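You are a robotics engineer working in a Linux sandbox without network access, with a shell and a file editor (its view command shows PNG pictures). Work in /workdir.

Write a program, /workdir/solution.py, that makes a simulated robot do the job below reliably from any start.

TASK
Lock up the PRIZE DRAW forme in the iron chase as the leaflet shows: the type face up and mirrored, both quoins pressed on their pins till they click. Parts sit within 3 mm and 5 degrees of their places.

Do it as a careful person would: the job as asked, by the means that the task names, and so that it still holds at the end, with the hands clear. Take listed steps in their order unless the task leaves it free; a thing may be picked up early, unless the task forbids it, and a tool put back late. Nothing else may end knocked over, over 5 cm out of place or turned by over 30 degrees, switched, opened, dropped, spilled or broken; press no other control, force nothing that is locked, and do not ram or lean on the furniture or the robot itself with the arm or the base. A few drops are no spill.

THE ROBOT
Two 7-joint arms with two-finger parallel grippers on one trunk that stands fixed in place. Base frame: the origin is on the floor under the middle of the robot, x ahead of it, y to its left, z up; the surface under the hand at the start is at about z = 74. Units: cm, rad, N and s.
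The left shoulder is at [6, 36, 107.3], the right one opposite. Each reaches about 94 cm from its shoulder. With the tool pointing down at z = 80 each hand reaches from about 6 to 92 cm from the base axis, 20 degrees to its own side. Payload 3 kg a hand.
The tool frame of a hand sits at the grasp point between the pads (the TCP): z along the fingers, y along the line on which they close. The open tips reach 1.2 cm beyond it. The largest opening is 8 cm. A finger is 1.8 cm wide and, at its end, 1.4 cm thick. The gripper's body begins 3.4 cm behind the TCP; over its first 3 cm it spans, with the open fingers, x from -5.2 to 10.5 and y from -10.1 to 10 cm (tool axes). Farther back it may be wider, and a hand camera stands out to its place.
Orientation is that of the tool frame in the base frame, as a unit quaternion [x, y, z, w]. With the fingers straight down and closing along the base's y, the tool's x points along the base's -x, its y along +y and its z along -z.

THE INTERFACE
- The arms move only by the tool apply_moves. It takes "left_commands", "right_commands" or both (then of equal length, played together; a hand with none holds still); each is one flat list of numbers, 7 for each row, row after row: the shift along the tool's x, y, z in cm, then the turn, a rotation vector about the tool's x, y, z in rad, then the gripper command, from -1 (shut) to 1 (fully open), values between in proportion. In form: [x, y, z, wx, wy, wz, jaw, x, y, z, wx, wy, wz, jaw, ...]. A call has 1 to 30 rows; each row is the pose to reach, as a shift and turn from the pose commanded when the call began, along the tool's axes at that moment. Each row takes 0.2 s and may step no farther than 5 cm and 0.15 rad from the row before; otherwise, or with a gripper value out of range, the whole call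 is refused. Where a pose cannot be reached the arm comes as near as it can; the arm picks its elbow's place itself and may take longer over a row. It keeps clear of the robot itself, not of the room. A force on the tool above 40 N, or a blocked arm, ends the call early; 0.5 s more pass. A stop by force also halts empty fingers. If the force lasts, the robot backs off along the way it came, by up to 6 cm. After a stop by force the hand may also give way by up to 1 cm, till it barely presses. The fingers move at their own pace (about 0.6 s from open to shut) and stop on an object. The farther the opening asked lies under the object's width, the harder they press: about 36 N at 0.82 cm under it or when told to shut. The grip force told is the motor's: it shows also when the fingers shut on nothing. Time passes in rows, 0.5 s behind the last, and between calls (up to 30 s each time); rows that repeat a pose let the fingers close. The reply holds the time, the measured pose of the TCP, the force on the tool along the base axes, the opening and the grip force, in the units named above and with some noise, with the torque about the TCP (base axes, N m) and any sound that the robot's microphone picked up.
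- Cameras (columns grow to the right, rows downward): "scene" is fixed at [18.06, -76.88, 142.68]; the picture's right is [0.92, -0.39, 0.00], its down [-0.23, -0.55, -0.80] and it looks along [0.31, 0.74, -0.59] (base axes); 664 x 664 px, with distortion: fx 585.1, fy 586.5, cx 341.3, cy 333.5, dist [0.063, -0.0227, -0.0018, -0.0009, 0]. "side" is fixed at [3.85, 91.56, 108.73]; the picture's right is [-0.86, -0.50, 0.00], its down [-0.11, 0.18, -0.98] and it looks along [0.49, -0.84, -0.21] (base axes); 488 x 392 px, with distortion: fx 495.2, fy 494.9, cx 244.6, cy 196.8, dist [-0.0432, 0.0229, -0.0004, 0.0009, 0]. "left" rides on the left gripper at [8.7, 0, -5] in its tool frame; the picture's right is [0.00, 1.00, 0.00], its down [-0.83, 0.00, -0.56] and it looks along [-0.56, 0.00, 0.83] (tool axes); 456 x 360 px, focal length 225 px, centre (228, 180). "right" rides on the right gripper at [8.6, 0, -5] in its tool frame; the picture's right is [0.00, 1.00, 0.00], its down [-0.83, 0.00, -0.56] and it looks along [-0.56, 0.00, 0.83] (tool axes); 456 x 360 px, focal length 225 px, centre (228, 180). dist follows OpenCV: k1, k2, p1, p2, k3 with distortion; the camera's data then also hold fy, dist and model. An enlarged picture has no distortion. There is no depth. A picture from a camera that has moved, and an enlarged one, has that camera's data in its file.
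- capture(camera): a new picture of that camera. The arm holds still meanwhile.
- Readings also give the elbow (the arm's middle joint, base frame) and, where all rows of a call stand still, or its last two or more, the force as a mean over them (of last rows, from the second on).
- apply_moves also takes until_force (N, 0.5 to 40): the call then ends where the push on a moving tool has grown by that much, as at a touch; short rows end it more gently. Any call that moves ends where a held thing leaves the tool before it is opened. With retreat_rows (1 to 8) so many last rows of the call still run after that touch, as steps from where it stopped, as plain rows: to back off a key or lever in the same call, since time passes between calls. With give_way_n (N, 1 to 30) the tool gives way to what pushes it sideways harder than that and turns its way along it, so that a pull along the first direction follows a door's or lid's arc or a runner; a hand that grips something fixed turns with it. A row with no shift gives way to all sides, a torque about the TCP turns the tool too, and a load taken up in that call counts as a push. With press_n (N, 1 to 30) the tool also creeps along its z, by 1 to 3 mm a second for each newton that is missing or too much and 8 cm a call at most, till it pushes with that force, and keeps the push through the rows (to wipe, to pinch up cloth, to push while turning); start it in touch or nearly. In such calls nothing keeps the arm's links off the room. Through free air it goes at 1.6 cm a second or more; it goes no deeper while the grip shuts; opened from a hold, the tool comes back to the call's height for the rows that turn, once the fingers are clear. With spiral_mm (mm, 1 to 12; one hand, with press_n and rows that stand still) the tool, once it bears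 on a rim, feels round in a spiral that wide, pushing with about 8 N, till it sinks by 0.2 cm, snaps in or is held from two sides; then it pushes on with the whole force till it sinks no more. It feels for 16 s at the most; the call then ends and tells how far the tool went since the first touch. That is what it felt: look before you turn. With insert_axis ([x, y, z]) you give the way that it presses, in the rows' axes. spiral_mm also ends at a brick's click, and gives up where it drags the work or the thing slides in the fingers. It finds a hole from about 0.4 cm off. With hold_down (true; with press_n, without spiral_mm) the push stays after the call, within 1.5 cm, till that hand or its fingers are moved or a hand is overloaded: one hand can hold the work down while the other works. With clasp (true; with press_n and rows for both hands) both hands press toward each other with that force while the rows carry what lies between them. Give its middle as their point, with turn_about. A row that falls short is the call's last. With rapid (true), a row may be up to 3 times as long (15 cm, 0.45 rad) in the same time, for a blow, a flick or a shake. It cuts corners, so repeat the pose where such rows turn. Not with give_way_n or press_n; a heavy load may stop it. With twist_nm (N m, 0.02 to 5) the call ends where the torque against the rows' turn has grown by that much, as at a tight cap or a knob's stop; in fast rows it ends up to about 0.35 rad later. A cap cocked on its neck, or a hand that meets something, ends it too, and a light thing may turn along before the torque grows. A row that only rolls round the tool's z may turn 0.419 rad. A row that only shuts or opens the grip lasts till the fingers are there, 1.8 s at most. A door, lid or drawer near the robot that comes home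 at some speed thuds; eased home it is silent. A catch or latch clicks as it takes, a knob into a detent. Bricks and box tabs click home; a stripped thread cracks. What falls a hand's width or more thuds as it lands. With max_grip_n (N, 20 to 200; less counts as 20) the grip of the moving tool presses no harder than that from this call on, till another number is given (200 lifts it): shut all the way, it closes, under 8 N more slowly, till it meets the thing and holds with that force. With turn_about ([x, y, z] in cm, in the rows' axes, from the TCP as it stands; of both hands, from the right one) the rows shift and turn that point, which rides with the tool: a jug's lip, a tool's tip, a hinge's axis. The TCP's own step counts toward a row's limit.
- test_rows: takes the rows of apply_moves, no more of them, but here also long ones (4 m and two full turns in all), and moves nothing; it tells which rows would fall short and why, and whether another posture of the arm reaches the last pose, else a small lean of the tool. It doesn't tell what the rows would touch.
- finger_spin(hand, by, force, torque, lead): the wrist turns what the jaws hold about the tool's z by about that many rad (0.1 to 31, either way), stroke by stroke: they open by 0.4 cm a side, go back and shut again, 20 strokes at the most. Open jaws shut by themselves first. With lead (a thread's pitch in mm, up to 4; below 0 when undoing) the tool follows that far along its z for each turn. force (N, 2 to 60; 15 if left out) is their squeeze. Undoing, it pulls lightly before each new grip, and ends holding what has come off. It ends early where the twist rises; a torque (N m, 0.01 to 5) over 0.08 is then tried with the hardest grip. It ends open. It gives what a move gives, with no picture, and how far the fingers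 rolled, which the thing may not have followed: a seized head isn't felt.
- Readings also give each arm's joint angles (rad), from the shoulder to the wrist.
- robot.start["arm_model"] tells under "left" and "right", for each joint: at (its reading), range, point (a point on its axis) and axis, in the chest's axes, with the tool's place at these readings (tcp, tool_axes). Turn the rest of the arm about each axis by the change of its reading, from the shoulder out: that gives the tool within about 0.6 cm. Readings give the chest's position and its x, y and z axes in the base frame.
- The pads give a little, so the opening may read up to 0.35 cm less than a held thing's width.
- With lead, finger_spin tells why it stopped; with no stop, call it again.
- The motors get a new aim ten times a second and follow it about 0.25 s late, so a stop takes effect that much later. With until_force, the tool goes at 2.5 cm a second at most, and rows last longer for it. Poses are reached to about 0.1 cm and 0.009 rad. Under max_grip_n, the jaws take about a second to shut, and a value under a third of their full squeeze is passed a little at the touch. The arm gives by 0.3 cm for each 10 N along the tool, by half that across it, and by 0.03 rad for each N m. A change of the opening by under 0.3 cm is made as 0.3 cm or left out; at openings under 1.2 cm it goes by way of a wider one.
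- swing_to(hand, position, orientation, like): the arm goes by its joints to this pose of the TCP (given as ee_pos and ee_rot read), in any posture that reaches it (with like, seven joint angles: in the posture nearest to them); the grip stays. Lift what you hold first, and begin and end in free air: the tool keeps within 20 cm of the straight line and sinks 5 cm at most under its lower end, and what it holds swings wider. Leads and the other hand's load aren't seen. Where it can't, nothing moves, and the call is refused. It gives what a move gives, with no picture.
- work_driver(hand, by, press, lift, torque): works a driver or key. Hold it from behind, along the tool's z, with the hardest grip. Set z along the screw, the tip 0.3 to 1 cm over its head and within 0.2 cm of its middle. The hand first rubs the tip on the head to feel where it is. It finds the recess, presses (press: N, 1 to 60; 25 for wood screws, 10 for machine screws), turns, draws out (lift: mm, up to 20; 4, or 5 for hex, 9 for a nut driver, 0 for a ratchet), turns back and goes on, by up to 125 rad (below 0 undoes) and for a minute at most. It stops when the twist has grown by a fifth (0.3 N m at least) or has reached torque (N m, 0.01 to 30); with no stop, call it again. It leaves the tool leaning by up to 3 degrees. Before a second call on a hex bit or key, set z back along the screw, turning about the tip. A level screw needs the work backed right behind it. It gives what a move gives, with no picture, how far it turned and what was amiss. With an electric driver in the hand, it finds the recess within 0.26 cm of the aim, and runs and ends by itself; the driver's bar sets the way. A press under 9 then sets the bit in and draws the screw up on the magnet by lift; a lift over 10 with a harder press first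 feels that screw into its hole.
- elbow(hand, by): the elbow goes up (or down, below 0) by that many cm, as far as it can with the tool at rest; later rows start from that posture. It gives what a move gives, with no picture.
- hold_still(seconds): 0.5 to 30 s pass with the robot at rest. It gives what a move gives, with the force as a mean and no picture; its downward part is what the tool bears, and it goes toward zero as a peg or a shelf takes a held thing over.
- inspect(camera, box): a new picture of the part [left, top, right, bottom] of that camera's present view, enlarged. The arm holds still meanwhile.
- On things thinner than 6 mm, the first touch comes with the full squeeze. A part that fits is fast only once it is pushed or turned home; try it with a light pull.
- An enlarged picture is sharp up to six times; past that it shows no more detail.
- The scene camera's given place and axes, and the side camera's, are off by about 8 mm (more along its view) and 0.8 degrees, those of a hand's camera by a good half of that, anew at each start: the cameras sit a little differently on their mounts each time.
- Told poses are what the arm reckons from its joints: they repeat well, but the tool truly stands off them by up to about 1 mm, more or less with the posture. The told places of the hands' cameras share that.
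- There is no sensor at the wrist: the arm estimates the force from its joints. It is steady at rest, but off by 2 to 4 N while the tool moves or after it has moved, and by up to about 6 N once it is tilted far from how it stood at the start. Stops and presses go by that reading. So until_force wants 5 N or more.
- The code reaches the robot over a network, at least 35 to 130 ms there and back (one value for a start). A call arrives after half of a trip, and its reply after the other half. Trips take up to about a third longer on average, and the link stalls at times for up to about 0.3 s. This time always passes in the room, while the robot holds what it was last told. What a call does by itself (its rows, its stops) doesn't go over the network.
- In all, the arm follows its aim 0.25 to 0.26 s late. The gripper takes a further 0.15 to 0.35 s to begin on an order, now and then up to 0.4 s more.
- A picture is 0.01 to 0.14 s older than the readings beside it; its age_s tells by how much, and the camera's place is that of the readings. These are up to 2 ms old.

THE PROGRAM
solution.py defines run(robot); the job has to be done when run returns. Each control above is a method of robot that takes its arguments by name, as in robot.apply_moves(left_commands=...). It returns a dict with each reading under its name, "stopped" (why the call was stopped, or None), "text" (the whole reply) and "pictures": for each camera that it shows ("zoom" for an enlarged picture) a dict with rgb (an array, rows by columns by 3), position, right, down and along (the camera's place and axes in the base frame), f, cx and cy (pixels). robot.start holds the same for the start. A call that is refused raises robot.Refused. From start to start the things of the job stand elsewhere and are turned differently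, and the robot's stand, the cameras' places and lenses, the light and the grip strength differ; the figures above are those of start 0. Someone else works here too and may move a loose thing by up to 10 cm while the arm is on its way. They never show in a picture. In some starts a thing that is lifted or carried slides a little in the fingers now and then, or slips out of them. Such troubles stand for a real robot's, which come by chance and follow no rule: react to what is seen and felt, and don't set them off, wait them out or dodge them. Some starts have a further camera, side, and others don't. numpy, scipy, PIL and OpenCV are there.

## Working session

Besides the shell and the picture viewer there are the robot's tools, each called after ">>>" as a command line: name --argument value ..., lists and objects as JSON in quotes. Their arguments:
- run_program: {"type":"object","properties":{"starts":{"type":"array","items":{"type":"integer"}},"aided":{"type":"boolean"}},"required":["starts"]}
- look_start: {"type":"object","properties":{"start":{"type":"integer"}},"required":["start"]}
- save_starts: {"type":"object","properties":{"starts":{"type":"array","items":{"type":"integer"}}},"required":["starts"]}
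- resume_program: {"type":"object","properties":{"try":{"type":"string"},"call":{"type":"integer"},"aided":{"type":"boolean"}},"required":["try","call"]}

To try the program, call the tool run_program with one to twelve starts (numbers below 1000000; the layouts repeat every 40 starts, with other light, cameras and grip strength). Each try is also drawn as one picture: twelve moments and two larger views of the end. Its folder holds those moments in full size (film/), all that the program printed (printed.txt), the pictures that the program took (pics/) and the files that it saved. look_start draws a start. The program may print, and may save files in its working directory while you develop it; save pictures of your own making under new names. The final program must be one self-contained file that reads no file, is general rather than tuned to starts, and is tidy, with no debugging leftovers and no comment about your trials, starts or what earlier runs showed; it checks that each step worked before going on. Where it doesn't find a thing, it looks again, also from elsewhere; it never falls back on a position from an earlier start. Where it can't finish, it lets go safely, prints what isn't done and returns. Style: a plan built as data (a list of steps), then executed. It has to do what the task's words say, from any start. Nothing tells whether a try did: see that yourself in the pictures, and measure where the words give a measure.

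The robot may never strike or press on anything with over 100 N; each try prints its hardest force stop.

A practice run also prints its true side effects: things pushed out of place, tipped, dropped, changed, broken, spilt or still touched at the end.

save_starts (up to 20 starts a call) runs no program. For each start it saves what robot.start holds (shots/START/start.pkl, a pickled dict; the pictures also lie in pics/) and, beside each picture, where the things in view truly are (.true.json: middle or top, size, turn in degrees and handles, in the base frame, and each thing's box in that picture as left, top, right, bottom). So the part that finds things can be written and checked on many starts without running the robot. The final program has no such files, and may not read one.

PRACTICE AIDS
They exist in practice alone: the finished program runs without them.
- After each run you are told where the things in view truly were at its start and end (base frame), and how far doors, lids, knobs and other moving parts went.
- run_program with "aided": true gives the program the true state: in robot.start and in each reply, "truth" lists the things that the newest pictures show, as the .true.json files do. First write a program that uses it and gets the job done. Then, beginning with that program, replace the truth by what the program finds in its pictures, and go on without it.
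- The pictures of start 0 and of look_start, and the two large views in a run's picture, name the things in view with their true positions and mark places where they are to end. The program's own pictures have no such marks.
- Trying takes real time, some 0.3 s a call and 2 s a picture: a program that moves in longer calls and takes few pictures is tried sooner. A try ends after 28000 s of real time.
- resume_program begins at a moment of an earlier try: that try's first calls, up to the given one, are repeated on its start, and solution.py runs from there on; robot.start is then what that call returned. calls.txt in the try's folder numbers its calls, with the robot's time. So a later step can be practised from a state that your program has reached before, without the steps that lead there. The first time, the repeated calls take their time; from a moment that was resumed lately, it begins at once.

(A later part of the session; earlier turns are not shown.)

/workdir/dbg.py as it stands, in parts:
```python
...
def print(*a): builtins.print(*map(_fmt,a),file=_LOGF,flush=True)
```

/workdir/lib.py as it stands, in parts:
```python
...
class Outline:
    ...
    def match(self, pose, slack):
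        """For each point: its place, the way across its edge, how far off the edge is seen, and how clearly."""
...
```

>>> run_program --starts '[4,2,13,6]'

```text
start 4: the program ran to its end; ended at 535 s after 235 calls; force stops 0; side effects: none; picture: runs/013_start4/film.png
truly, at the start (base frame, cm): letter p block middle [57.2, 30.9, 76.4], turned 24.0 degrees; letter r block middle [44.6, 22.0, 76.4], turned -109.0 degrees; letter i block middle [46.4, 30.6, 76.4], turned 61.0 degrees; letter z block middle [39.3, 39.7, 76.4], turned -59.0 degrees; letter e block middle [40.3, 28.8, 76.4], turned 12.0 degrees; star ornament middle [65.9, 32.3, 76.4], turned -74.0 degrees; letter d block middle [55.4, 39.6, 76.4], turned 153.0 degrees; letter r block middle [64.6, 39.8, 76.4], turned 103.0 degrees; letter a block middle [47.1, 41.9, 76.4], turned 52.0 degrees; letter w block middle [65.3, 21.8, 76.4], turned -180.0 degrees; metal quad middle [63.8, 13.4, 76.0], turned -133.0 degrees; long furniture bar middle [51.6, -13.6, 76.0], turned 0.0 degrees; long furniture bar middle [53.2, -20.3, 76.0], turned 0.0 degrees; thin reglet middle [55.7, -24.9, 76.0], turned 0.0 degrees; short furniture bar middle [59.2, -30.0, 76.0], turned -90.0 degrees; short furniture bar middle [43.6, -34.2, 76.0], turned 86.0 degrees
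truly, at the end (base frame, cm): letter p block middle [57.2, 30.9, 76.4], turned 24.0 degrees; letter r block middle [44.6, 22.0, 76.4], turned -109.0 degrees; letter i block middle [54.1, 3.4, 76.8], turned 90.0 degrees; letter z block middle [54.1, 5.8, 76.8], turned -90.0 degrees; letter e block middle [54.1, 8.6, 76.8], turned -90.0 degrees; star ornament middle [54.1, 11.9, 76.8], turned -90.0 degrees; letter d block middle [55.4, 39.6, 76.4], turned 153.0 degrees; letter r block middle [64.6, 39.8, 76.4], turned 103.0 degrees; letter a block middle [47.1, 41.9, 76.4], turned 52.0 degrees; letter w block middle [65.3, 21.8, 76.4], turned -180.0 degrees; metal quad middle [63.8, 13.4, 76.0], turned -133.0 degrees; long furniture bar middle [57.5, 4.1, 76.4], turned -90.0 degrees; long furniture bar middle [53.2, -20.3, 76.0], turned 0.0 degrees; thin reglet middle [55.7, -24.9, 76.0], turned 0.0 degrees; short furniture bar middle [59.2, -30.0, 76.0], turned -90.0 degrees; short furniture bar middle [50.9, 15.0, 76.4], turned 90.0 degrees
Setback('the R does not go into its place')
done 6

start 2: the program ran to its end; ended at 378 s after 189 calls; force stops 0; side effects: none; picture: runs/013_start2/film.png
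truly, at the start (base frame, cm): letter p block middle [63.1, 33.9, 76.4], turned 68.0 degrees; letter r block middle [37.4, 42.5, 76.4], turned -130.0 degrees; letter i block middle [35.9, 5.5, 76.4], turned -3.0 degrees; letter z block middle [54.4, 41.3, 76.4], turned 6.0 degrees; letter e block middle [38.2, 32.8, 76.4], turned 116.0 degrees; star ornament middle [55.3, 24.5, 76.4], turned -90.0 degrees; letter d block middle [46.5, 35.1, 76.4], turned 38.0 degrees; letter r block middle [67.9, 41.7, 75.8], turned 0.0 degrees; letter a block middle [60.7, 40.3, 76.4], turned -101.0 degrees; letter w block middle [55.3, 31.5, 76.4], turned -90.0 degrees; metal quad middle [63.1, 24.5, 76.0], turned -90.0 degrees; long furniture bar middle [53.2, -15.5, 76.0], turned 0.0 degrees; long furniture bar middle [53.2, -20.3, 76.0], turned 0.0 degrees; thin reglet middle [55.7, -24.9, 76.0], turned 0.0 degrees; short furniture bar middle [58.7, -33.0, 76.0], turned 2.0 degrees; short furniture bar middle [47.9, -34.8, 76.0], turned 43.0 degrees
truly, at the end (base frame, cm): letter p block middle [63.1, 33.9, 76.4], turned 68.0 degrees; letter r block middle [37.4, 42.5, 76.4], turned -130.0 degrees; letter i block middle [38.2, 4.9, 76.4], turned -5.0 degrees; letter z block middle [54.1, 5.7, 76.8], turned -90.0 degrees; letter e block middle [54.1, 8.5, 76.8], turned -90.0 degrees; star ornament middle [54.1, 11.9, 76.8], turned -90.0 degrees; letter d block middle [46.5, 35.1, 76.4], turned 37.0 degrees; letter r block middle [67.9, 41.7, 75.8], turned 0.0 degrees; letter a block middle [60.7, 40.3, 76.4], turned -101.0 degrees; letter w block middle [55.3, 31.5, 76.4], turned -90.0 degrees; metal quad middle [63.1, 24.5, 76.0], turned -90.0 degrees; long furniture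 bar middle [57.5, 4.0, 76.4], turned -90.0 degrees; long furniture bar middle [53.2, -20.3, 76.0], turned 0.0 degrees; thin reglet middle [55.7, -24.9, 76.0], turned 0.0 degrees; short furniture bar middle [51.0, 14.9, 76.4], turned -90.0 degrees; short furniture bar middle [47.9, -34.8, 76.0], turned 43.0 degrees
Setback('the I does not go into its place')
done 5

start 13: the program ran to its end; ended at 287 s after 158 calls; force stops 0; side effects: fm right is still touched; picture: runs/013_start13/film.png
truly, at the start (base frame, cm): letter p block middle [63.4, 21.4, 76.4], turned 87.0 degrees; letter r block middle [77.2, 29.1, 76.4], turned 88.0 degrees; letter i block middle [63.1, 38.9, 76.4], turned -163.0 degrees; letter z block middle [68.5, 43.8, 76.1], turned 154.0 degrees; letter e block middle [56.4, 32.1, 76.4], turned 77.0 degrees; star ornament middle [70.3, 24.5, 76.4], turned -90.0 degrees; letter d block middle [64.0, 27.6, 76.4], turned -5.0 degrees; letter r block middle [79.3, 40.8, 76.4], turned -67.0 degrees; letter a block middle [49.9, 37.1, 76.1], turned 91.0 degrees; letter w block middle [70.3, 31.5, 76.4], turned -90.0 degrees; metal quad middle [56.4, 25.1, 76.0], turned -29.0 degrees; long furniture bar middle [68.2, -15.5, 76.0], turned 0.0 degrees; long furniture bar middle [68.2, -20.3, 76.0], turned 0.0 degrees; thin reglet middle [72.1, -27.2, 76.0], turned -164.0 degrees; short furniture bar middle [76.8, -36.3, 75.5], turned 77.0 degrees; short furniture bar middle [56.0, -35.4, 75.9], turned 52.0 degrees
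truly, at the end (base frame, cm): letter p block middle [63.4, 21.4, 76.4], turned 87.0 degrees; letter r block middle [77.2, 29.1, 76.4], turned 88.0 degrees; letter i block middle [63.1, 38.9, 76.4], turned -163.0 degrees; letter z block middle [68.5, 43.8, 76.1], turned 154.0 degrees; letter e block middle [56.4, 32.1, 76.4], turned 77.0 degrees; star ornament middle [70.3, 24.5, 76.4], turned -90.0 degrees; letter d block middle [64.0, 27.6, 76.4], turned -5.0 degrees; letter r block middle [79.3, 40.8, 76.4], turned -67.0 degrees; letter a block middle [49.9, 37.1, 76.1], turned 91.0 degrees; letter w block middle [70.3, 31.5, 76.4], turned -90.0 degrees; metal quad middle [56.4, 25.1, 76.0], turned -29.0 degrees; long furniture bar middle [71.7, 4.0, 76.4], turned 95.0 degrees; long furniture bar middle [68.2, -20.3, 76.0], turned 0.0 degrees; thin reglet middle [72.1, -27.2, 76.0], turned -164.0 degrees; short furniture bar middle [76.8, -36.3, 75.5], turned 78.0 degrees; short furniture bar middle [64.5, 6.6, 82.2], turned 85.0 degrees
Setback('the short bar does not go into its place')
done 1

start 6: the program ran to its end; ended at 1061 s after 542 calls; force stops 0; side effects: fm long quoin is still touched; picture: runs/013_start6/film.png
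truly, at the start (base frame, cm): letter p block middle [57.7, 38.0, 76.4], turned 152.0 degrees; letter r block middle [71.6, 30.0, 76.4], turned 15.0 degrees; letter i block middle [73.4, 1.0, 76.4], turned 2.0 degrees; letter z block middle [47.0, 43.9, 76.1], turned 131.0 degrees; letter e block middle [47.6, 35.8, 76.4], turned -44.0 degrees; star ornament middle [46.0, 12.3, 76.4], turned 109.0 degrees; letter d block middle [51.2, 24.3, 76.4], turned -172.0 degrees; letter r block middle [67.7, 38.9, 76.4], turned -17.0 degrees; letter a block middle [59.2, 22.5, 76.4], turned 168.0 degrees; letter w block middle [65.3, 31.5, 76.4], turned -90.0 degrees; metal quad middle [71.8, 21.5, 76.0], turned 43.0 degrees; long furniture bar middle [66.4, -14.8, 76.0], turned -7.0 degrees; long furniture bar middle [63.2, -20.3, 76.0], turned 0.0 degrees; thin reglet middle [58.8, -30.9, 76.0], turned -42.0 degrees; short furniture bar middle [75.8, -30.9, 76.0], turned -79.0 degrees; short furniture bar middle [46.0, -23.7, 76.0], turned 23.0 degrees
truly, at the end (base frame, cm): letter p block middle [64.2, -2.3, 76.8], turned -90.0 degrees; letter r block middle [64.2, 0.9, 76.8], turned -90.0 degrees; letter i block middle [64.2, 3.4, 76.8], turned -90.0 degrees; letter z block middle [64.2, 5.8, 76.8], turned -90.0 degrees; letter e block middle [64.2, 8.6, 76.8], turned -90.0 degrees; star ornament middle [64.2, 11.9, 76.8], turned -90.0 degrees; letter d block middle [57.9, -2.1, 76.8], turned -90.0 degrees; letter r block middle [57.8, 1.3, 76.8], turned -90.0 degrees; letter a block middle [57.8, 4.8, 76.8], turned -90.0 degrees; letter w block middle [57.8, 9.1, 76.8], turned -90.0 degrees; metal quad middle [57.8, 12.8, 76.4], turned 90.0 degrees; long furniture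 bar middle [67.6, 4.1, 76.4], turned -90.0 degrees; long furniture bar middle [53.9, 4.0, 76.4], turned 91.0 degrees; thin reglet middle [61.0, 5.0, 76.4], turned -90.0 degrees; short furniture bar middle [61.0, -5.5, 76.4], turned -90.0 degrees; short furniture bar middle [61.0, 15.0, 76.4], turned 90.0 degrees
Setback('the long quoin does not go into its place')
done 16
```

```bash
cd /workdir && cat > lg.py <<'E'
"lg.py run_start [first step [last step]] : log without repeats"
import sys,re,glob
for f in sorted(glob.glob(f'runs/{sys.argv[1]}/log.txt')):
    a=int(sys.argv[2]) if len(sys.argv)>2 else -1;b=int(sys.argv[3]) if len(sys.argv)>3 else 99
    cur=-1;seen={};out=f+' '
    for l in open(f):
        m=re.match(r'(\d+) [a-zA-Z ]+ t ',l)
        if m: cur=int(m.group(1));seen={}
        seen[l]=seen.get(l,0)+1
        if a<=cur<=b and seen[l]<3: out+=('\n' if m else ' | ')+l.strip()
    print(out[:int(sys.argv[4]) if len(sys.argv)>4 else 12000])
E
python lg.py 013_start6 -1 99 13000
```

```text
runs/013_start6/log.txt  | scores 0.561 0.766 | lookalike [40.3 32.2] | lookalike [35.0 28.5] | recognise [46.99 43.86 76.16] Z 0.861 True 0.399 | recognise [45.77 -8.47 76.18] short quoin 0.668 True 0.011 | t 131.7 40 [59.97 4 75.56] Counter() [[E 0.589] [W 0.583]]
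0 long bar t 131.7 pic 40 | grasp right 1.88 [-4.78 0 0.79] lean 0 open 3.39 | hover 0.94 [0.03 -0.03 0] 0 | lookalike [47.1 38.3] | width 1.65 1.69 27.9 | in hand 0.92 1 [-0.05 0.01 -0.01] [0 0 0] | chase 0.74 [-0.05 -0.01 0.03] 0.0007 | landing [[0.32 -2.15 1.06] [-0.19 -1.8 1.06] [-0.16 -1.8 0.18]] | chase 0.88 [0.04 -0.01 0] 0.0022 | seen 0.9 off [0.03 -1.83 0] slope 0 lag [1.98 0.04] | forme | push [0 1 0] right 0 [0.41 3.09 1.6] [0.41 5.49 1.6] -0 | chase 0.57 [0.04 0 0.02] -0.0009 | seen 0.89 off [0.07 0 0] slope 0 lag [0.04 0.07] | forme
1 short bar t 189.0 pic 44 | grasp left 1.68 [0 -1.14 0.79] lean 0 open 3.81 | hover 0.69 [0.04 -0.02 -0.01] 0.006 | width 2.04 2.11 28.3 | in hand 0.98 1 [-0.1 -0.01 -0.07] [0 -0.01 0] | chase 0.61 [0.03 -0.02 -0.01] 0.0074 | landing [[2.15 -0.35 0.18] [1.8 0.16 0.18]] | chase 0.69 [0.01 0.01 -0.02] -0.0042 | seen 0.99 off [1.81 -0.08 0] slope 0 lag [0.09 1.85] | forme lo0.9 | push [-1 0 0] left 0 [-6.32 1 1.6] [-8.7 1 1.6] -1.6 | chase 0.66 [0.01 0.05 -0.03] 0 | seen 1 off [0.03 -0.09 -0.01] slope 0 lag [0.09 0.03] | forme lo0.9
2 star t 240.9 pic 48 | grasp left 1.1 [0 0 1.41] lean 0 open 5.7 | hover 0.79 [0.05 0 -0.01] 0 | width 3.92 4 28.4 | in hand 0.44 18 [0.01 -0.02 0.17] [0 -0.01 0] | chase 0.64 [0.03 -0.04 0.05] 0.0004 | landing [[0.35 -0.35 0.18] [-0.16 0.16 0.18]] | chase 0.83 [0 0 0.02] -0.0021 | seen 0.9 off [0.03 -0.02 0] slope 0 lag [0.02 0.03] | forme lo0.9 sh1.0
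3 E t 266.2 pic 51 | grasp left 1.11 [0 0 1.41] lean 0 open 6.78 | hover 0.94 [0.05 -0.03 -0.03] 0 | width 4.98 5.08 28.5 | in hand 0.69 1 [-0.08 0 0] [0 0 0] | chase 0.78 [-0.04 0.03 0.04] 0.001 | landing [[0.35 -0.35 0.36] [-0.16 0.16 0.36]] | chase 0.79 [0 0.07 0.01] 0.0001 | seen 0.9 off [0.2 -0.03 0] slope 0 lag [0.04 0.22] | forme lo0.9 sh1.0 st0.9 | push [-1 0 0] left 0 [-1.71 4.17 1.6] [-2.48 4.17 1.6] 3.1 | chase 0.8 [0.02 0.03 0.01] 0.0009 | seen 0.89 off [0.02 -0.04 0] slope 0 lag [0.04 0.03] | forme lo0.9 sh1.0 st0.8
4 Z t 298.8 pic 55 | grasp left 1.91 [0 0 1.41] lean 0.4 open 6.78 | hover 0.93 [-0.01 0.01 0] 0.386 | lookalike [115.2 111.6] | width 4.98 5.08 28.1 | in hand 0.66 1 [-0.06 0 0.05] [0 0 0] | chase 0.7 [-0.03 -0.04 0.03] -0.0011 | landing [[0.35 -0.35 0.31] [-0.16 0.16 0.31]] | chase 0.75 [0.02 0.04 0.03] 0.0015 | seen 0.88 off [0.08 -0.05 0] slope 0 lag [0.05 0.09] | forme lo0.9 st0.7 E0.8
5 I t 334.0 pic 58 | grasp left 3.24 [0 0 1.41] lean 0 open 6.78 | hover 0.87 [0 -0.04 -0.01] 0 | width 4.98 5.08 27.8 | in hand 0.6 1 [-0.09 0 0.08] [0 0.01 0] | chase 0.68 [-0.01 -0.01 0.04] -0.0025 | landing [[0.9 -0.35 0.28] [0.55 0.16 0.28]] | chase 0.79 [0.02 0.05 0.03] 0.0023 | seen 0.93 off [0.53 -0.03 0] slope 0 lag [0.04 0.55] | forme lo0.9 st0.8 E0.8 Z0.9 | push [-1 0 0] left 0 [3.32 4.17 1.6] [2.22 4.17 1.6] 3.1 | chase 0.77 [-0.02 0.05 -0.02] -0.0002 | seen 0.88 off [0.07 -0.05 0] slope 0 lag [0.05 0.07] | forme lo0.9 st0.8 E0.8 Z0.8
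6 R t 376.6 pic 62 | grasp left 1.11 [0 0 1.41] lean 0 open 6.78 | hover 0.97 [0.05 -0.04 -0.01] 0 | width 4.98 5.08 27.9 | in hand 0.54 18 [-0.01 0 0.05] [0 0 0] | chase 0.63 [-0.05 -0.03 0.02] -0.0021 | landing [[0.35 -0.35 0.3] [-0.16 0.16 0.3]] | chase 0.76 [0.07 0.01 0.05] 0.003 | seen 0.84 off [0.09 -0.08 0] slope 0 lag [0.1 0.12] | forme lo0.9 E0.8 Z0.8 I0.9
7 P t 406.9 pic 65 | grasp left 2.8 [0 -2.09 1.16] lean 0 open 4.8 | hover 0.96 [0.01 -0.03 0.03] 0 | width 3.02 3.1 27.4 | in hand 0.64 1 [0.05 -0.01 0.03] [0 0 0] | chase 0.74 [0.01 -0.03 0.08] 0.0039 | landing [[0.35 -1.95 0.18] [-0.16 -1.6 0.18]] | chase 0.76 [0.07 0.03 0.03] -0.0006 | seen 0.78 off [0.13 -1.75 0] slope 0 lag [1.78 0.18] | forme lo0.9 st0.9 E0.8 Z0.8 I0.8 R0.9 | push [0 1 0] left 0 [6.33 -1.45 2.25] [6.33 0.89 2.25] 1.6 | chase 0.75 [-0.02 0.01 0.04] 0.0004 | seen 0.81 off [0.05 -0.08 0] slope 0 lag [0.1 0.09] | forme lo0.9 st0.9 E0.7 Z0.8 I0.8 R0.9
8 reglet t 456.2 pic 69 | grasp right 2.86 [-8.45 0 0.79] lean 0 open 2.97 | hover 0.96 [0.02 -0.01 0.02] 0 | width 1.2 1.27 27.7 | in hand 0.89 1 [0.05 0 0] [0 0.02 0] | chase 0.44 [-0.07 -0.02 0.07] -0.0093 | landing [[2.15 -0.35 0.18] [1.8 0.16 0.18]] | chase 0.72 [0.06 -0.12 -0.01] 0.0046 | seen 0.91 off [1.6 -0.04 0] slope 0 lag [0.05 1.6] | forme lo0.9 sh0.9 st0.8 E0.7 Z0.8 I0.8 R0.8 P0.8 | push [-1 0 0] right 0 [10.78 0.99 2.25] [8.62 0.99 2.25] -0 | chase 0.69 [0.05 0.01 -0.01] -0.0009 | seen 0.92 off [0.09 -0.15 0] slope 0 lag [0.15 0.09] | forme lo0.9 sh0.9 st0.8 E0.7 Z0.8 I0.9 R0.9 P0.8
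9 quad t 520.4 pic 73 | grasp left 1.48 [0 0 0.79] lean 0 open 3.99 | hover 0.92 [0 -0.01 -0.01] 0 | width 2.24 2.29 27.7 | in hand 0.5 18 [-0.88 0 -0.1] [0 0.22 0] | chase 0.74 [0.06 0.01 0.02] 0.0039 | landing [[2.15 -0.35 0.25] [1.8 0.16 0.25]] | quad: the quad came down on something | in hand 0.52 18 [0.74 0 0.58] [0 -0.13 0] | chase 0.58 [0.02 -0.02 -0.02] -0.0023 | landing [[2.15 -0.35 0.18] [1.8 0.16 0.18]] | chase 0.73 [-0.03 -0.04 -0.03] 0.0016 | seen 0.96 off [1.77 -0.11 0] slope 0 lag [0.12 1.8] | forme lo0.9 sh1.0 st0.8 E0.7 Z0.8 I0.7 R0.7 P0.6 re0.8 | push [-1 0 0] left 0 [-4.07 -2.18 1.6] [-6.41 -2.18 1.6] -1.6 | chase 0.73 [-0.02 0.03 -0.02] 0.0002 | seen 0.95 off [0.04 -0.08 -0.01] slope 0 lag [0.08 0.05] | forme lo0.9 sh1.0 st0.8 E0.7 Z0.7 I0.7 R0.7 P0.6 re0.8
10 W t 582.2 pic 78 | grasp left 1.1 [0 0 1.41] lean 0 open 6.7 | hover 0.85 [0.04 0.04 0.01] 0 | width 4.93 5 28.7 | in hand 0.52 18 [-0.02 -0.01 0.03] [0 0.02 0] | chase 0.68 [0.07 0.01 -0.01] 0.0012 | landing [[0.35 -0.35 0.33] [-0.16 0.16 0.33]] | chase 0.8 [-0.04 0.04 -0.04] -0.0002 | seen 0.88 off [0.08 -0.12 0] slope 0 lag [0.12 0.08] | forme lo0.4 sh1.0 st0.8 E0.9 Z0.9 I0.8 R0.7 P0.7 re0.9 qu0.9
11 A t 613.9 pic 81 | grasp left 2.29 [0 0 1.41] lean 0 open 6.18 | hover 0.83 [0.03 0.07 -0.01] 0 | width 4.98 5.08 27.4 | in hand 0.5 18 [-0.04 0 0] [0 0 0] | chase 0.63 [-0.05 -0.04 0] -0.0013 | landing [[0.35 -0.9 0.35] [-0.16 -0.55 0.35]] | chase 0.73 [0.03 0.09 -0.01] -0.0009 | seen 0.82 off [0.12 -0.83 0] slope 0 lag [0.85 0.16] | forme lo0.7 st0.8 E0.8 Z0.8 I0.7 R0.7 P0.7 re0.8 qu0.8 W0.8 | push [0 1 0] left 0 [-0.78 -6.87 2.7] [-0.78 -5.46 2.7] -1.6 | chase 0.76 [-0.04 -0.1 0.01] -0.0005 | seen 0.87 off [0.11 -0.06 0] slope 0 lag [0.06 0.11] | forme lo0.9 sh1.0 st0.8 E0.7 Z0.7 I0.6 R0.7 P0.7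 re0.8 qu0.9 W0.9
12 R t 668.6 pic 85 | grasp left 2.11 [0 0 1.41] lean 0 open 6.78 | hover 0.93 [-0.04 -0.05 0.05] 0 | width 4.98 5.08 27.8 | in hand 0.52 18 [0 0 -0.01] [0 0.02 0] | chase 0.6 [0 0.06 0.01] -0.0009 | landing [[0.35 -1.35 0.37] [-0.16 -1 0.37]] | chase 0.76 [-0.02 -0.03 0] -0.0012 | seen 0.75 off [0.19 -1.2 0] slope 0 lag [1.23 0.24] | forme lo0.9 E0.8 Z0.8 I0.8 R0.8 P0.8 re0.8 W0.8 A0.9 | push [0 1 0] left 0 [2.72 -7.24 1.6] [2.72 -5.46 1.6] -1.6 | chase 0.74 [0.03 0.02 0] 0.0015 | seen 0.82 off [0.14 -0.06 0] slope 0 lag [0.06 0.15] | forme lo0.8 sh0.9 st0.7 E0.6 Z0.7 I0.7 R0.8 P0.8 re0.9 qu0.9 W0.8 A0.9
13 D t 718.3 pic 89 | grasp left 2.11 [0 0 1.41] lean 0 open 6.78 | hover 0.85 [0.03 0.01 -0.01] 0 | width 4.98 5.08 27.7 | in hand 0.5 18 [-0.05 0 0.01] [0 0.01 0] | chase 0.65 [-0.04 0.03 0.08] 0 | landing [[0.35 -1.35 0.35] [-0.16 -1 0.35]] | chase 0.76 [0.04 0.09 0.01] -0.0011 | seen 0.63 off [0.1 -1.19 0] slope 0 lag [1.2 0.12] | forme lo0.9 E0.8 Z0.8 I0.8 R0.8 P0.8 re0.8 W0.8 A0.8 R0.9 | push [0 1 0] left 0 [6.12 -7.22 1.6] [6.12 -5.46 1.6] -1.6 | chase 0.77 [-0.01 -0.06 0] -0.0007 | seen 0.76 off [0.15 -0.04 -0.01] slope 0 lag [0.05 0.17] | forme lo0.9 sh0.3 st0.7 E0.6 Z0.6 I0.6 R0.8 P0.8 re1.0 qu0.9 W0.7 A0.8 R0.9 | push [-1 0 0] left 0 [9.81 -2.18 2.25] [9.09 -2.18 2.25] -1.6 | chase 0.71 [0 0.04 0.02] -0.0008 | seen 0.81 off [0.44 -0.11 -0.01] slope 0 lag [0.12 0.45] | forme lo0.9 sh0.4 st0.7 E0.7 Z0.6 I0.6 R0.8 P0.8 re0.9 qu0.9 W0.8 A0.8 R0.9 | push [-1 0 0] left 0 [10.1 -2.18 2.25] [9.09 -2.18 2.25] -1.6 | chase 0.73 [0 -0.05 0.03] -0.0006 | seen 0 off [-0.06 -0.11 -0.01] slope 0 lag [0.12 -0.05] | forme lo0.9 sh0.4 st0.6 E0.6 Z0.6 I0.6 R0.8 P0.8 re0.9 qu0.9 W0.7 A0.8 R0.9 | D: the D is not where it was put | push [-1 0 0] left 0 [10.43 -2.18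 1.6] [8.61 -2.18 1.6] 3.1 | chase 0.76 [-0.02 0.06 0.04] 0.0007 | seen 0.61 off [0.04 -0.07 -0.01] slope 0 lag [0.1 0.08] | forme lo0.9 E0.8 Z0.8 I0.8 R0.8 P0.7 re0.8 W0.8 A0.8 R0.9
14 short bar t 809.8 pic 98 | grasp right 2.82 [0 5.26 0.79] lean 0 open 3.81 | hover 0.95 [-0.06 0.01 0] 0 | width 2.02 2.11 28.5 | in hand 0.93 1 [0.1 0 0.01] [0 0 0] | chase 0.52 [-0.02 -0.02 0.03] 0.001 | landing [[0.35 -2.15 0.18] [-0.16 -1.8 0.18]] | chase 0.72 [-0.04 0.04 -0.02] -0.0033 | seen 0.79 off [0.09 -1.53 -0.01] slope 0 lag [1.53 0.09] | forme lo0.9 E0.7 Z0.7 I0.7 R0.8 P0.8 re0.8 qu0.0 W0.7 A0.8 R0.9 D0.7 | push [0 1 0] right 0 [8.94 -7.29 1.6] [8.94 -5.45 1.6] -1.6 | chase 0.72 [0.02 -0.04 -0.01] -0.0006 | seen 0.84 off [0.15 -0.04 -0.01] slope 0 lag [0.05 0.18] | forme lo0.9 E0.7 Z0.7 I0.7 R0.8 P0.8 re0.7 qu0.0 W0.7 A0.8 R0.9 D0.7 | push [-1 0 0] right 3.2 [13.38 1 2.25] [12.81 1 2.25] -1.6 | chase 0.72 [-0.03 0 0] -0.0003 | seen 0.84 off [0.32 -0.05 -0.01] slope 0 lag [0.05 0.32] | forme lo0.9 E0.7 Z0.7 I0.7 R0.8 P0.8 re0.8 qu0.0 W0.7 A0.8 R0.9 D0.7 | push [-1 0 0] right 3.2 [13.44 1 2.25] [12.81 1 2.25] -1.6 | chase 0.7 [0.02 0.02 -0.02] 0.0009 | seen 0.9 off [0.67 -0.06 -0.01] slope 0 lag [0.06 0.7] | forme lo0.9 E0.7 Z0.7 I0.7 R0.8 P0.7 re0.8 qu0.0 W0.7 A0.8 R0.9 D0.7 | short bar: there is no room to push the short bar | short bar: there is no room to push the short bar
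15 long bar t 895.4 pic 104 | grasp right 5.69 [-9.55 0 1.29] lean 0 open 3.39 | hover 0.92 [-0.02 -0.02 0] 0 | lookalike [51.6 41.2] | width 0 1.69 20.4 | long bar: the long bar is not square between the fingers | lookalike [17.8 16.1] | grasp right 5.69 [-9.55 0 1.29] lean 0 open 3.39 | hover 0.93 [0.01 -0.02 0] 0 | lookalike [28.9 24.6] | width 1.62 1.69 27.9 | in hand 0.87 1 [-0.06 0.01 -0.03] [0 -0.01 0] | chase 0.5 [0.06 -0.11 -0.03] -0.0023 | landing [[0.33 -0.35 1.2] [-0.18 0.16 1.2] [-0.16 0.16 0.65]] | chase 0.73 [0.01 0.1 0] 0.0019 | seen 0.91 off [0.07 -0.08 0] slope 0 lag [0.11 0.08] | forme lo0.3 sh1.0 st0.8 E0.7 Z0.7 I0.8 R0.9 P0.7 re0.9 qu0.8 W0.7 A0.8 R0.8 D0.7 | push [0 1 0] right 3.2 [1.61 -9.73 1.6] [1.61 -9.23 1.6] -0 | chase 0.72 [-0.01 0.01 -0.03] 0.0019 | seen 0.16 off [0.07 -0.12 0] slope 0 lag [0.19 0.07] | forme lo0.3 sh1.0 st0.8 E0.7 Z0.7 I0.8 R0.9 P0.7 re0.8 qu0.9 W0.7 A0.8 R0.8 D0.6
16 long quoin t 957.7 pic 111 | grasp left 2.66 [0 0 1.28] lean 0 open 3.5 | hover 0.98 [0.03 -0.09 -0.03] 0 | width 1.79 1.8 28.3 | in hand 0.94 1 [-0.1 -0.01 -0.03] [0 -0.02 0] | chase 0.52 [0.02 0.09 0.03] 0.0035 | in hand 0.95 1 [0.03 0 -0.03] [0 0 0] | chase 0.54 [0 0 0.04] -0.0001 | landing [[0 0 0.67] [0 0 0.67]] | long quoin: the long quoin came down on something | in hand 0.94 1 [-0.03 0 0.01] [0 -0.01 0] | chase 0.54 [0 0.05 0.01] -0.0003 | in hand 0.95 1 [0.03 0 -0.02] [0 0.01 0] | chase 0.53 [0.02 0.01 0.05] 0.0002 | landing [[0 0 0.69] [0 0 0.69]] | long quoin: the long quoin came down on something | in hand 0.93 1 [-0.03 0 0.01] [0 -0.01 0] | chase 0.54 [0.01 0.05 0.04] 0.0014 | in hand 0.95 1 [0.03 0 -0.01] [0 0 0] | chase 0.53 [0 0.02 0.03] -0.0015 | landing [[0 0 0.69] [0 0 0.69]] | in hand 0.94 1 [-0.03 0 0.01] [0 -0.01 0] | chase 0.54 [-0.03 0.02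 0.03] 0.0011 | in hand 0.94 1 [0.04 0 -0.02] [0 0.01 0] | chase 0.55 [-0.01 0.05 0.05] -0.0017 | landing [[0 0 0.7] [0 0 0.7]] | in hand 0.94 1 [-0.04 0 0.02] [0 -0.02 0] | chase 0.54 [0.01 0.03 0.05] 0.0009 | in hand 0.94 1 [0.03 0 -0.02] [0 0 0] | chase 0.55 [0.03 0.01 0.04] 0.0002 | landing [[0 0 0.7] [0 0 0.7]] | in hand 0.94 1 [-0.04 0 0.02] [0 -0.01 0] | chase 0.55 [0 0.06 0.02] 0.0005 | in hand 0.95 1 [0.03 0 -0.02] [0 0 0] | chase 0.55 [-0.01 0 0.04] 0.0002 | in hand 0.94 1 [-0.04 0 0.02] [0 -0.01 0] | chase 0.56 [-0.01 0.02 0.03] -0 | in hand 0.94 1 [0.04 0 -0.02] [0 0 0] | chase 0.55 [0.01 0.04 0.07] -0.0012 | landing [[0 0 0.71] [0 0 0.71]] | in hand 0.94 1 [-0.04 0 0.02] [0 0 0] | chase 0.55 [0.03 0.06 0.05] 0.0014 | in hand 0.94 1 [0.05 0 -0.03] [0 0 0] | chase 0.55 [-0.05 0.06 0.06] -0.0006 | landing [[0 0 0.72] [0 0 0.72]] | in hand 0.94 1 [-0.04 0 0.02] [0 0 0] | chase 0.56 [0.01 0.07 0.04] 0.0006 | in hand 0.95 1 [0.05 0 -0.02] [0 0 0] | chase 0.54 [-0.01 0.02 0.05] -0.0017 | landing [[0 0 0.73] [0 0 0.73]] | in hand 0.94 1 [-0.05 0 0.02] [0 -0.01 0] | chase 0.54 [0.01 0.01 0.03] 0.0016 | in hand 0.95 1 [0.04 0 -0.02] [0 0 0] | chase 0.54 [0 0.03 0.05] -0.0009 | landing [[0 0 0.72] [0 0 0.72]] | in hand 0.94 1 [-0.05 0 0.03] [0 -0.02 0] | chase 0.56 [-0.02 0.05 0.04] -0.0004 | in hand 0.94 1 [0.04 0 -0.02] [0 0 0] | chase 0.55 [0.03 0.04 0.04] -0.0011 | landing [[0 0 0.73] [0 0 0.73]] | chase 0.56 [-0.02 0.03 0.0
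```

```bash
cd /workdir && python lg.py 013_start4 6 6 900;python lg.py 013_start2 5 5 1000;python lg.py 013_start13 0 1 2200
```

```text
runs/013_start4/log.txt 
6 R t 382.1 pic 66 | grasp left 1.11 [0 0 1.41] lean 0 open 6.78 | hover 0.45 [0.08 0.23 -0.01] 0 | R: the R is not where it was | grasp left 1.11 [0 0 1.41] lean 0 open 6.78 | hover 0.47 [0.16 0.3 -0.01] 0 | R: the R is not where it was | hover 0.46 [0.18 0.28 -0.01] 0 | hover 0.46 [0.09 0.12 -0.01] 0 | hover 0.5 [0.07 0.08 -0.01] 0 | hover 0.44 [0.11 0.23 -0.01] 0 | hover 0.46 [0.11 0.26 0] 0 | hover 0.45 [0.15 0.29 -0.01] 0 | Traceback (most recent call last): | File "solution.py", line 1652, in run | S.carry_out(PLAN) | ~~~~~~~~~~~^^^^^^ | File "solution.py", line 1601, in carry_out | raise Setback(f'the {step.kind} does not go into its place') | <run_path>.Setback: the R does not go into its place | 
runs/013_start2/log.txt 
5 I t 283.7 pic 52 | grasp right 2.19 [0 0 1.41] lean 0.15 open 6.78 | hover 0.44 [0 0.02 -0.13] 0.021 | I: the I is not where it was | grasp right 2.61 [0 0 1.41] lean 0.36 open 6.78 | hover 0.6 [0.05 -0.34 -0.67] 0.02 | width 4.96 5.08 25.3 | I: stopped in row 4 (right hand): the held thing left the tool; the commanded pose is now the measured one | I: a pose was out of reach | I: a pose was out of reach | Traceback (most recent call last): | File "solution.py", line 1652, in run | S.carry_out(PLAN) | ~~~~~~~~~~~^^^^^^ | File "solution.py", line 1601, in carry_out | raise Setback(f'the {step.kind} does not go into its place') | <run_path>.Setback: the I does not go into its place | 
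runs/013_start13/log.txt 
0 long bar t 152.7 pic 44 | grasp right 2.89 [9.55 0 0.79] lean 0 open 3.39 | hover 0.93 [0.01 -0.04 -0.02] 0 | lookalike [46.5 40.5] | width 1.63 1.69 29.1 | in hand 0.93 1 [-0.11 0 -0.03] [0 -0.01 0] | chase 0.81 [-0.08 -0.08 0] 0.0009 | landing [[0.32 -2.15 1.06] [-0.19 -1.8 1.06] [-0.16 -1.8 0.18]] | long bar: a pose was out of reach | push [0 1 0] right 0 [7.91 3.18 1.6] [7.91 5.49 1.6] -0 | long bar: a pose was out of reach
1 short bar t 217.4 pic 46 | grasp right 3.99 [0 1.38 0.76] lean 0.21 open 3.81 | hover 0.98 [0.25 0 0.12] 0.272 | width 2.04 2.11 28.9 | short bar: a pose was out of reach | short bar: a pose was out of reach | Traceback (most recent call last): | File "solution.py", line 1652, in run | S.carry_out(PLAN) | ~~~~~~~~~~~^^^^^^ | File "solution.py", line 1601, in carry_out | raise Setback(f'the {step.kind} does not go into its place') | <run_path>.Setback: the short bar does not go into its place | 
```

```bash
cd /workdir && wc -l src/* && cat build.py ed.py
```

```text
  339 src/p1_model.py
  294 src/p2_vision.py
  208 src/p3_bench.py
  128 src/p4_hand.py
  150 src/p5_look.py
  237 src/p6_plan.py
  250 src/p7_work.py
 1606 total
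import glob,sys
src=''.join(open(f).read() for f in sorted(glob.glob('src/p*.py')))
open('lib.py','w').write(src)
if sys.argv[1:]==['final']:
    open('solution.py','w').write(''.join(l for l in src.splitlines(True) if '# DEBUG' not in l))
elif sys.argv[1:]:
    open('solution.py','w').write(src+''.join(open(f).read() for f in sys.argv[1:]))
def sub(f,*prs):
    import glob
    f=glob.glob(f'src/{f}*')[0] if len(f)==2 else f
    s=open(f).read()
    for a,b in prs:
        assert s.count(a)==1,(f,a,s.count(a))
        s=s.replace(a,b)
    open(f,'w').write(s)
```

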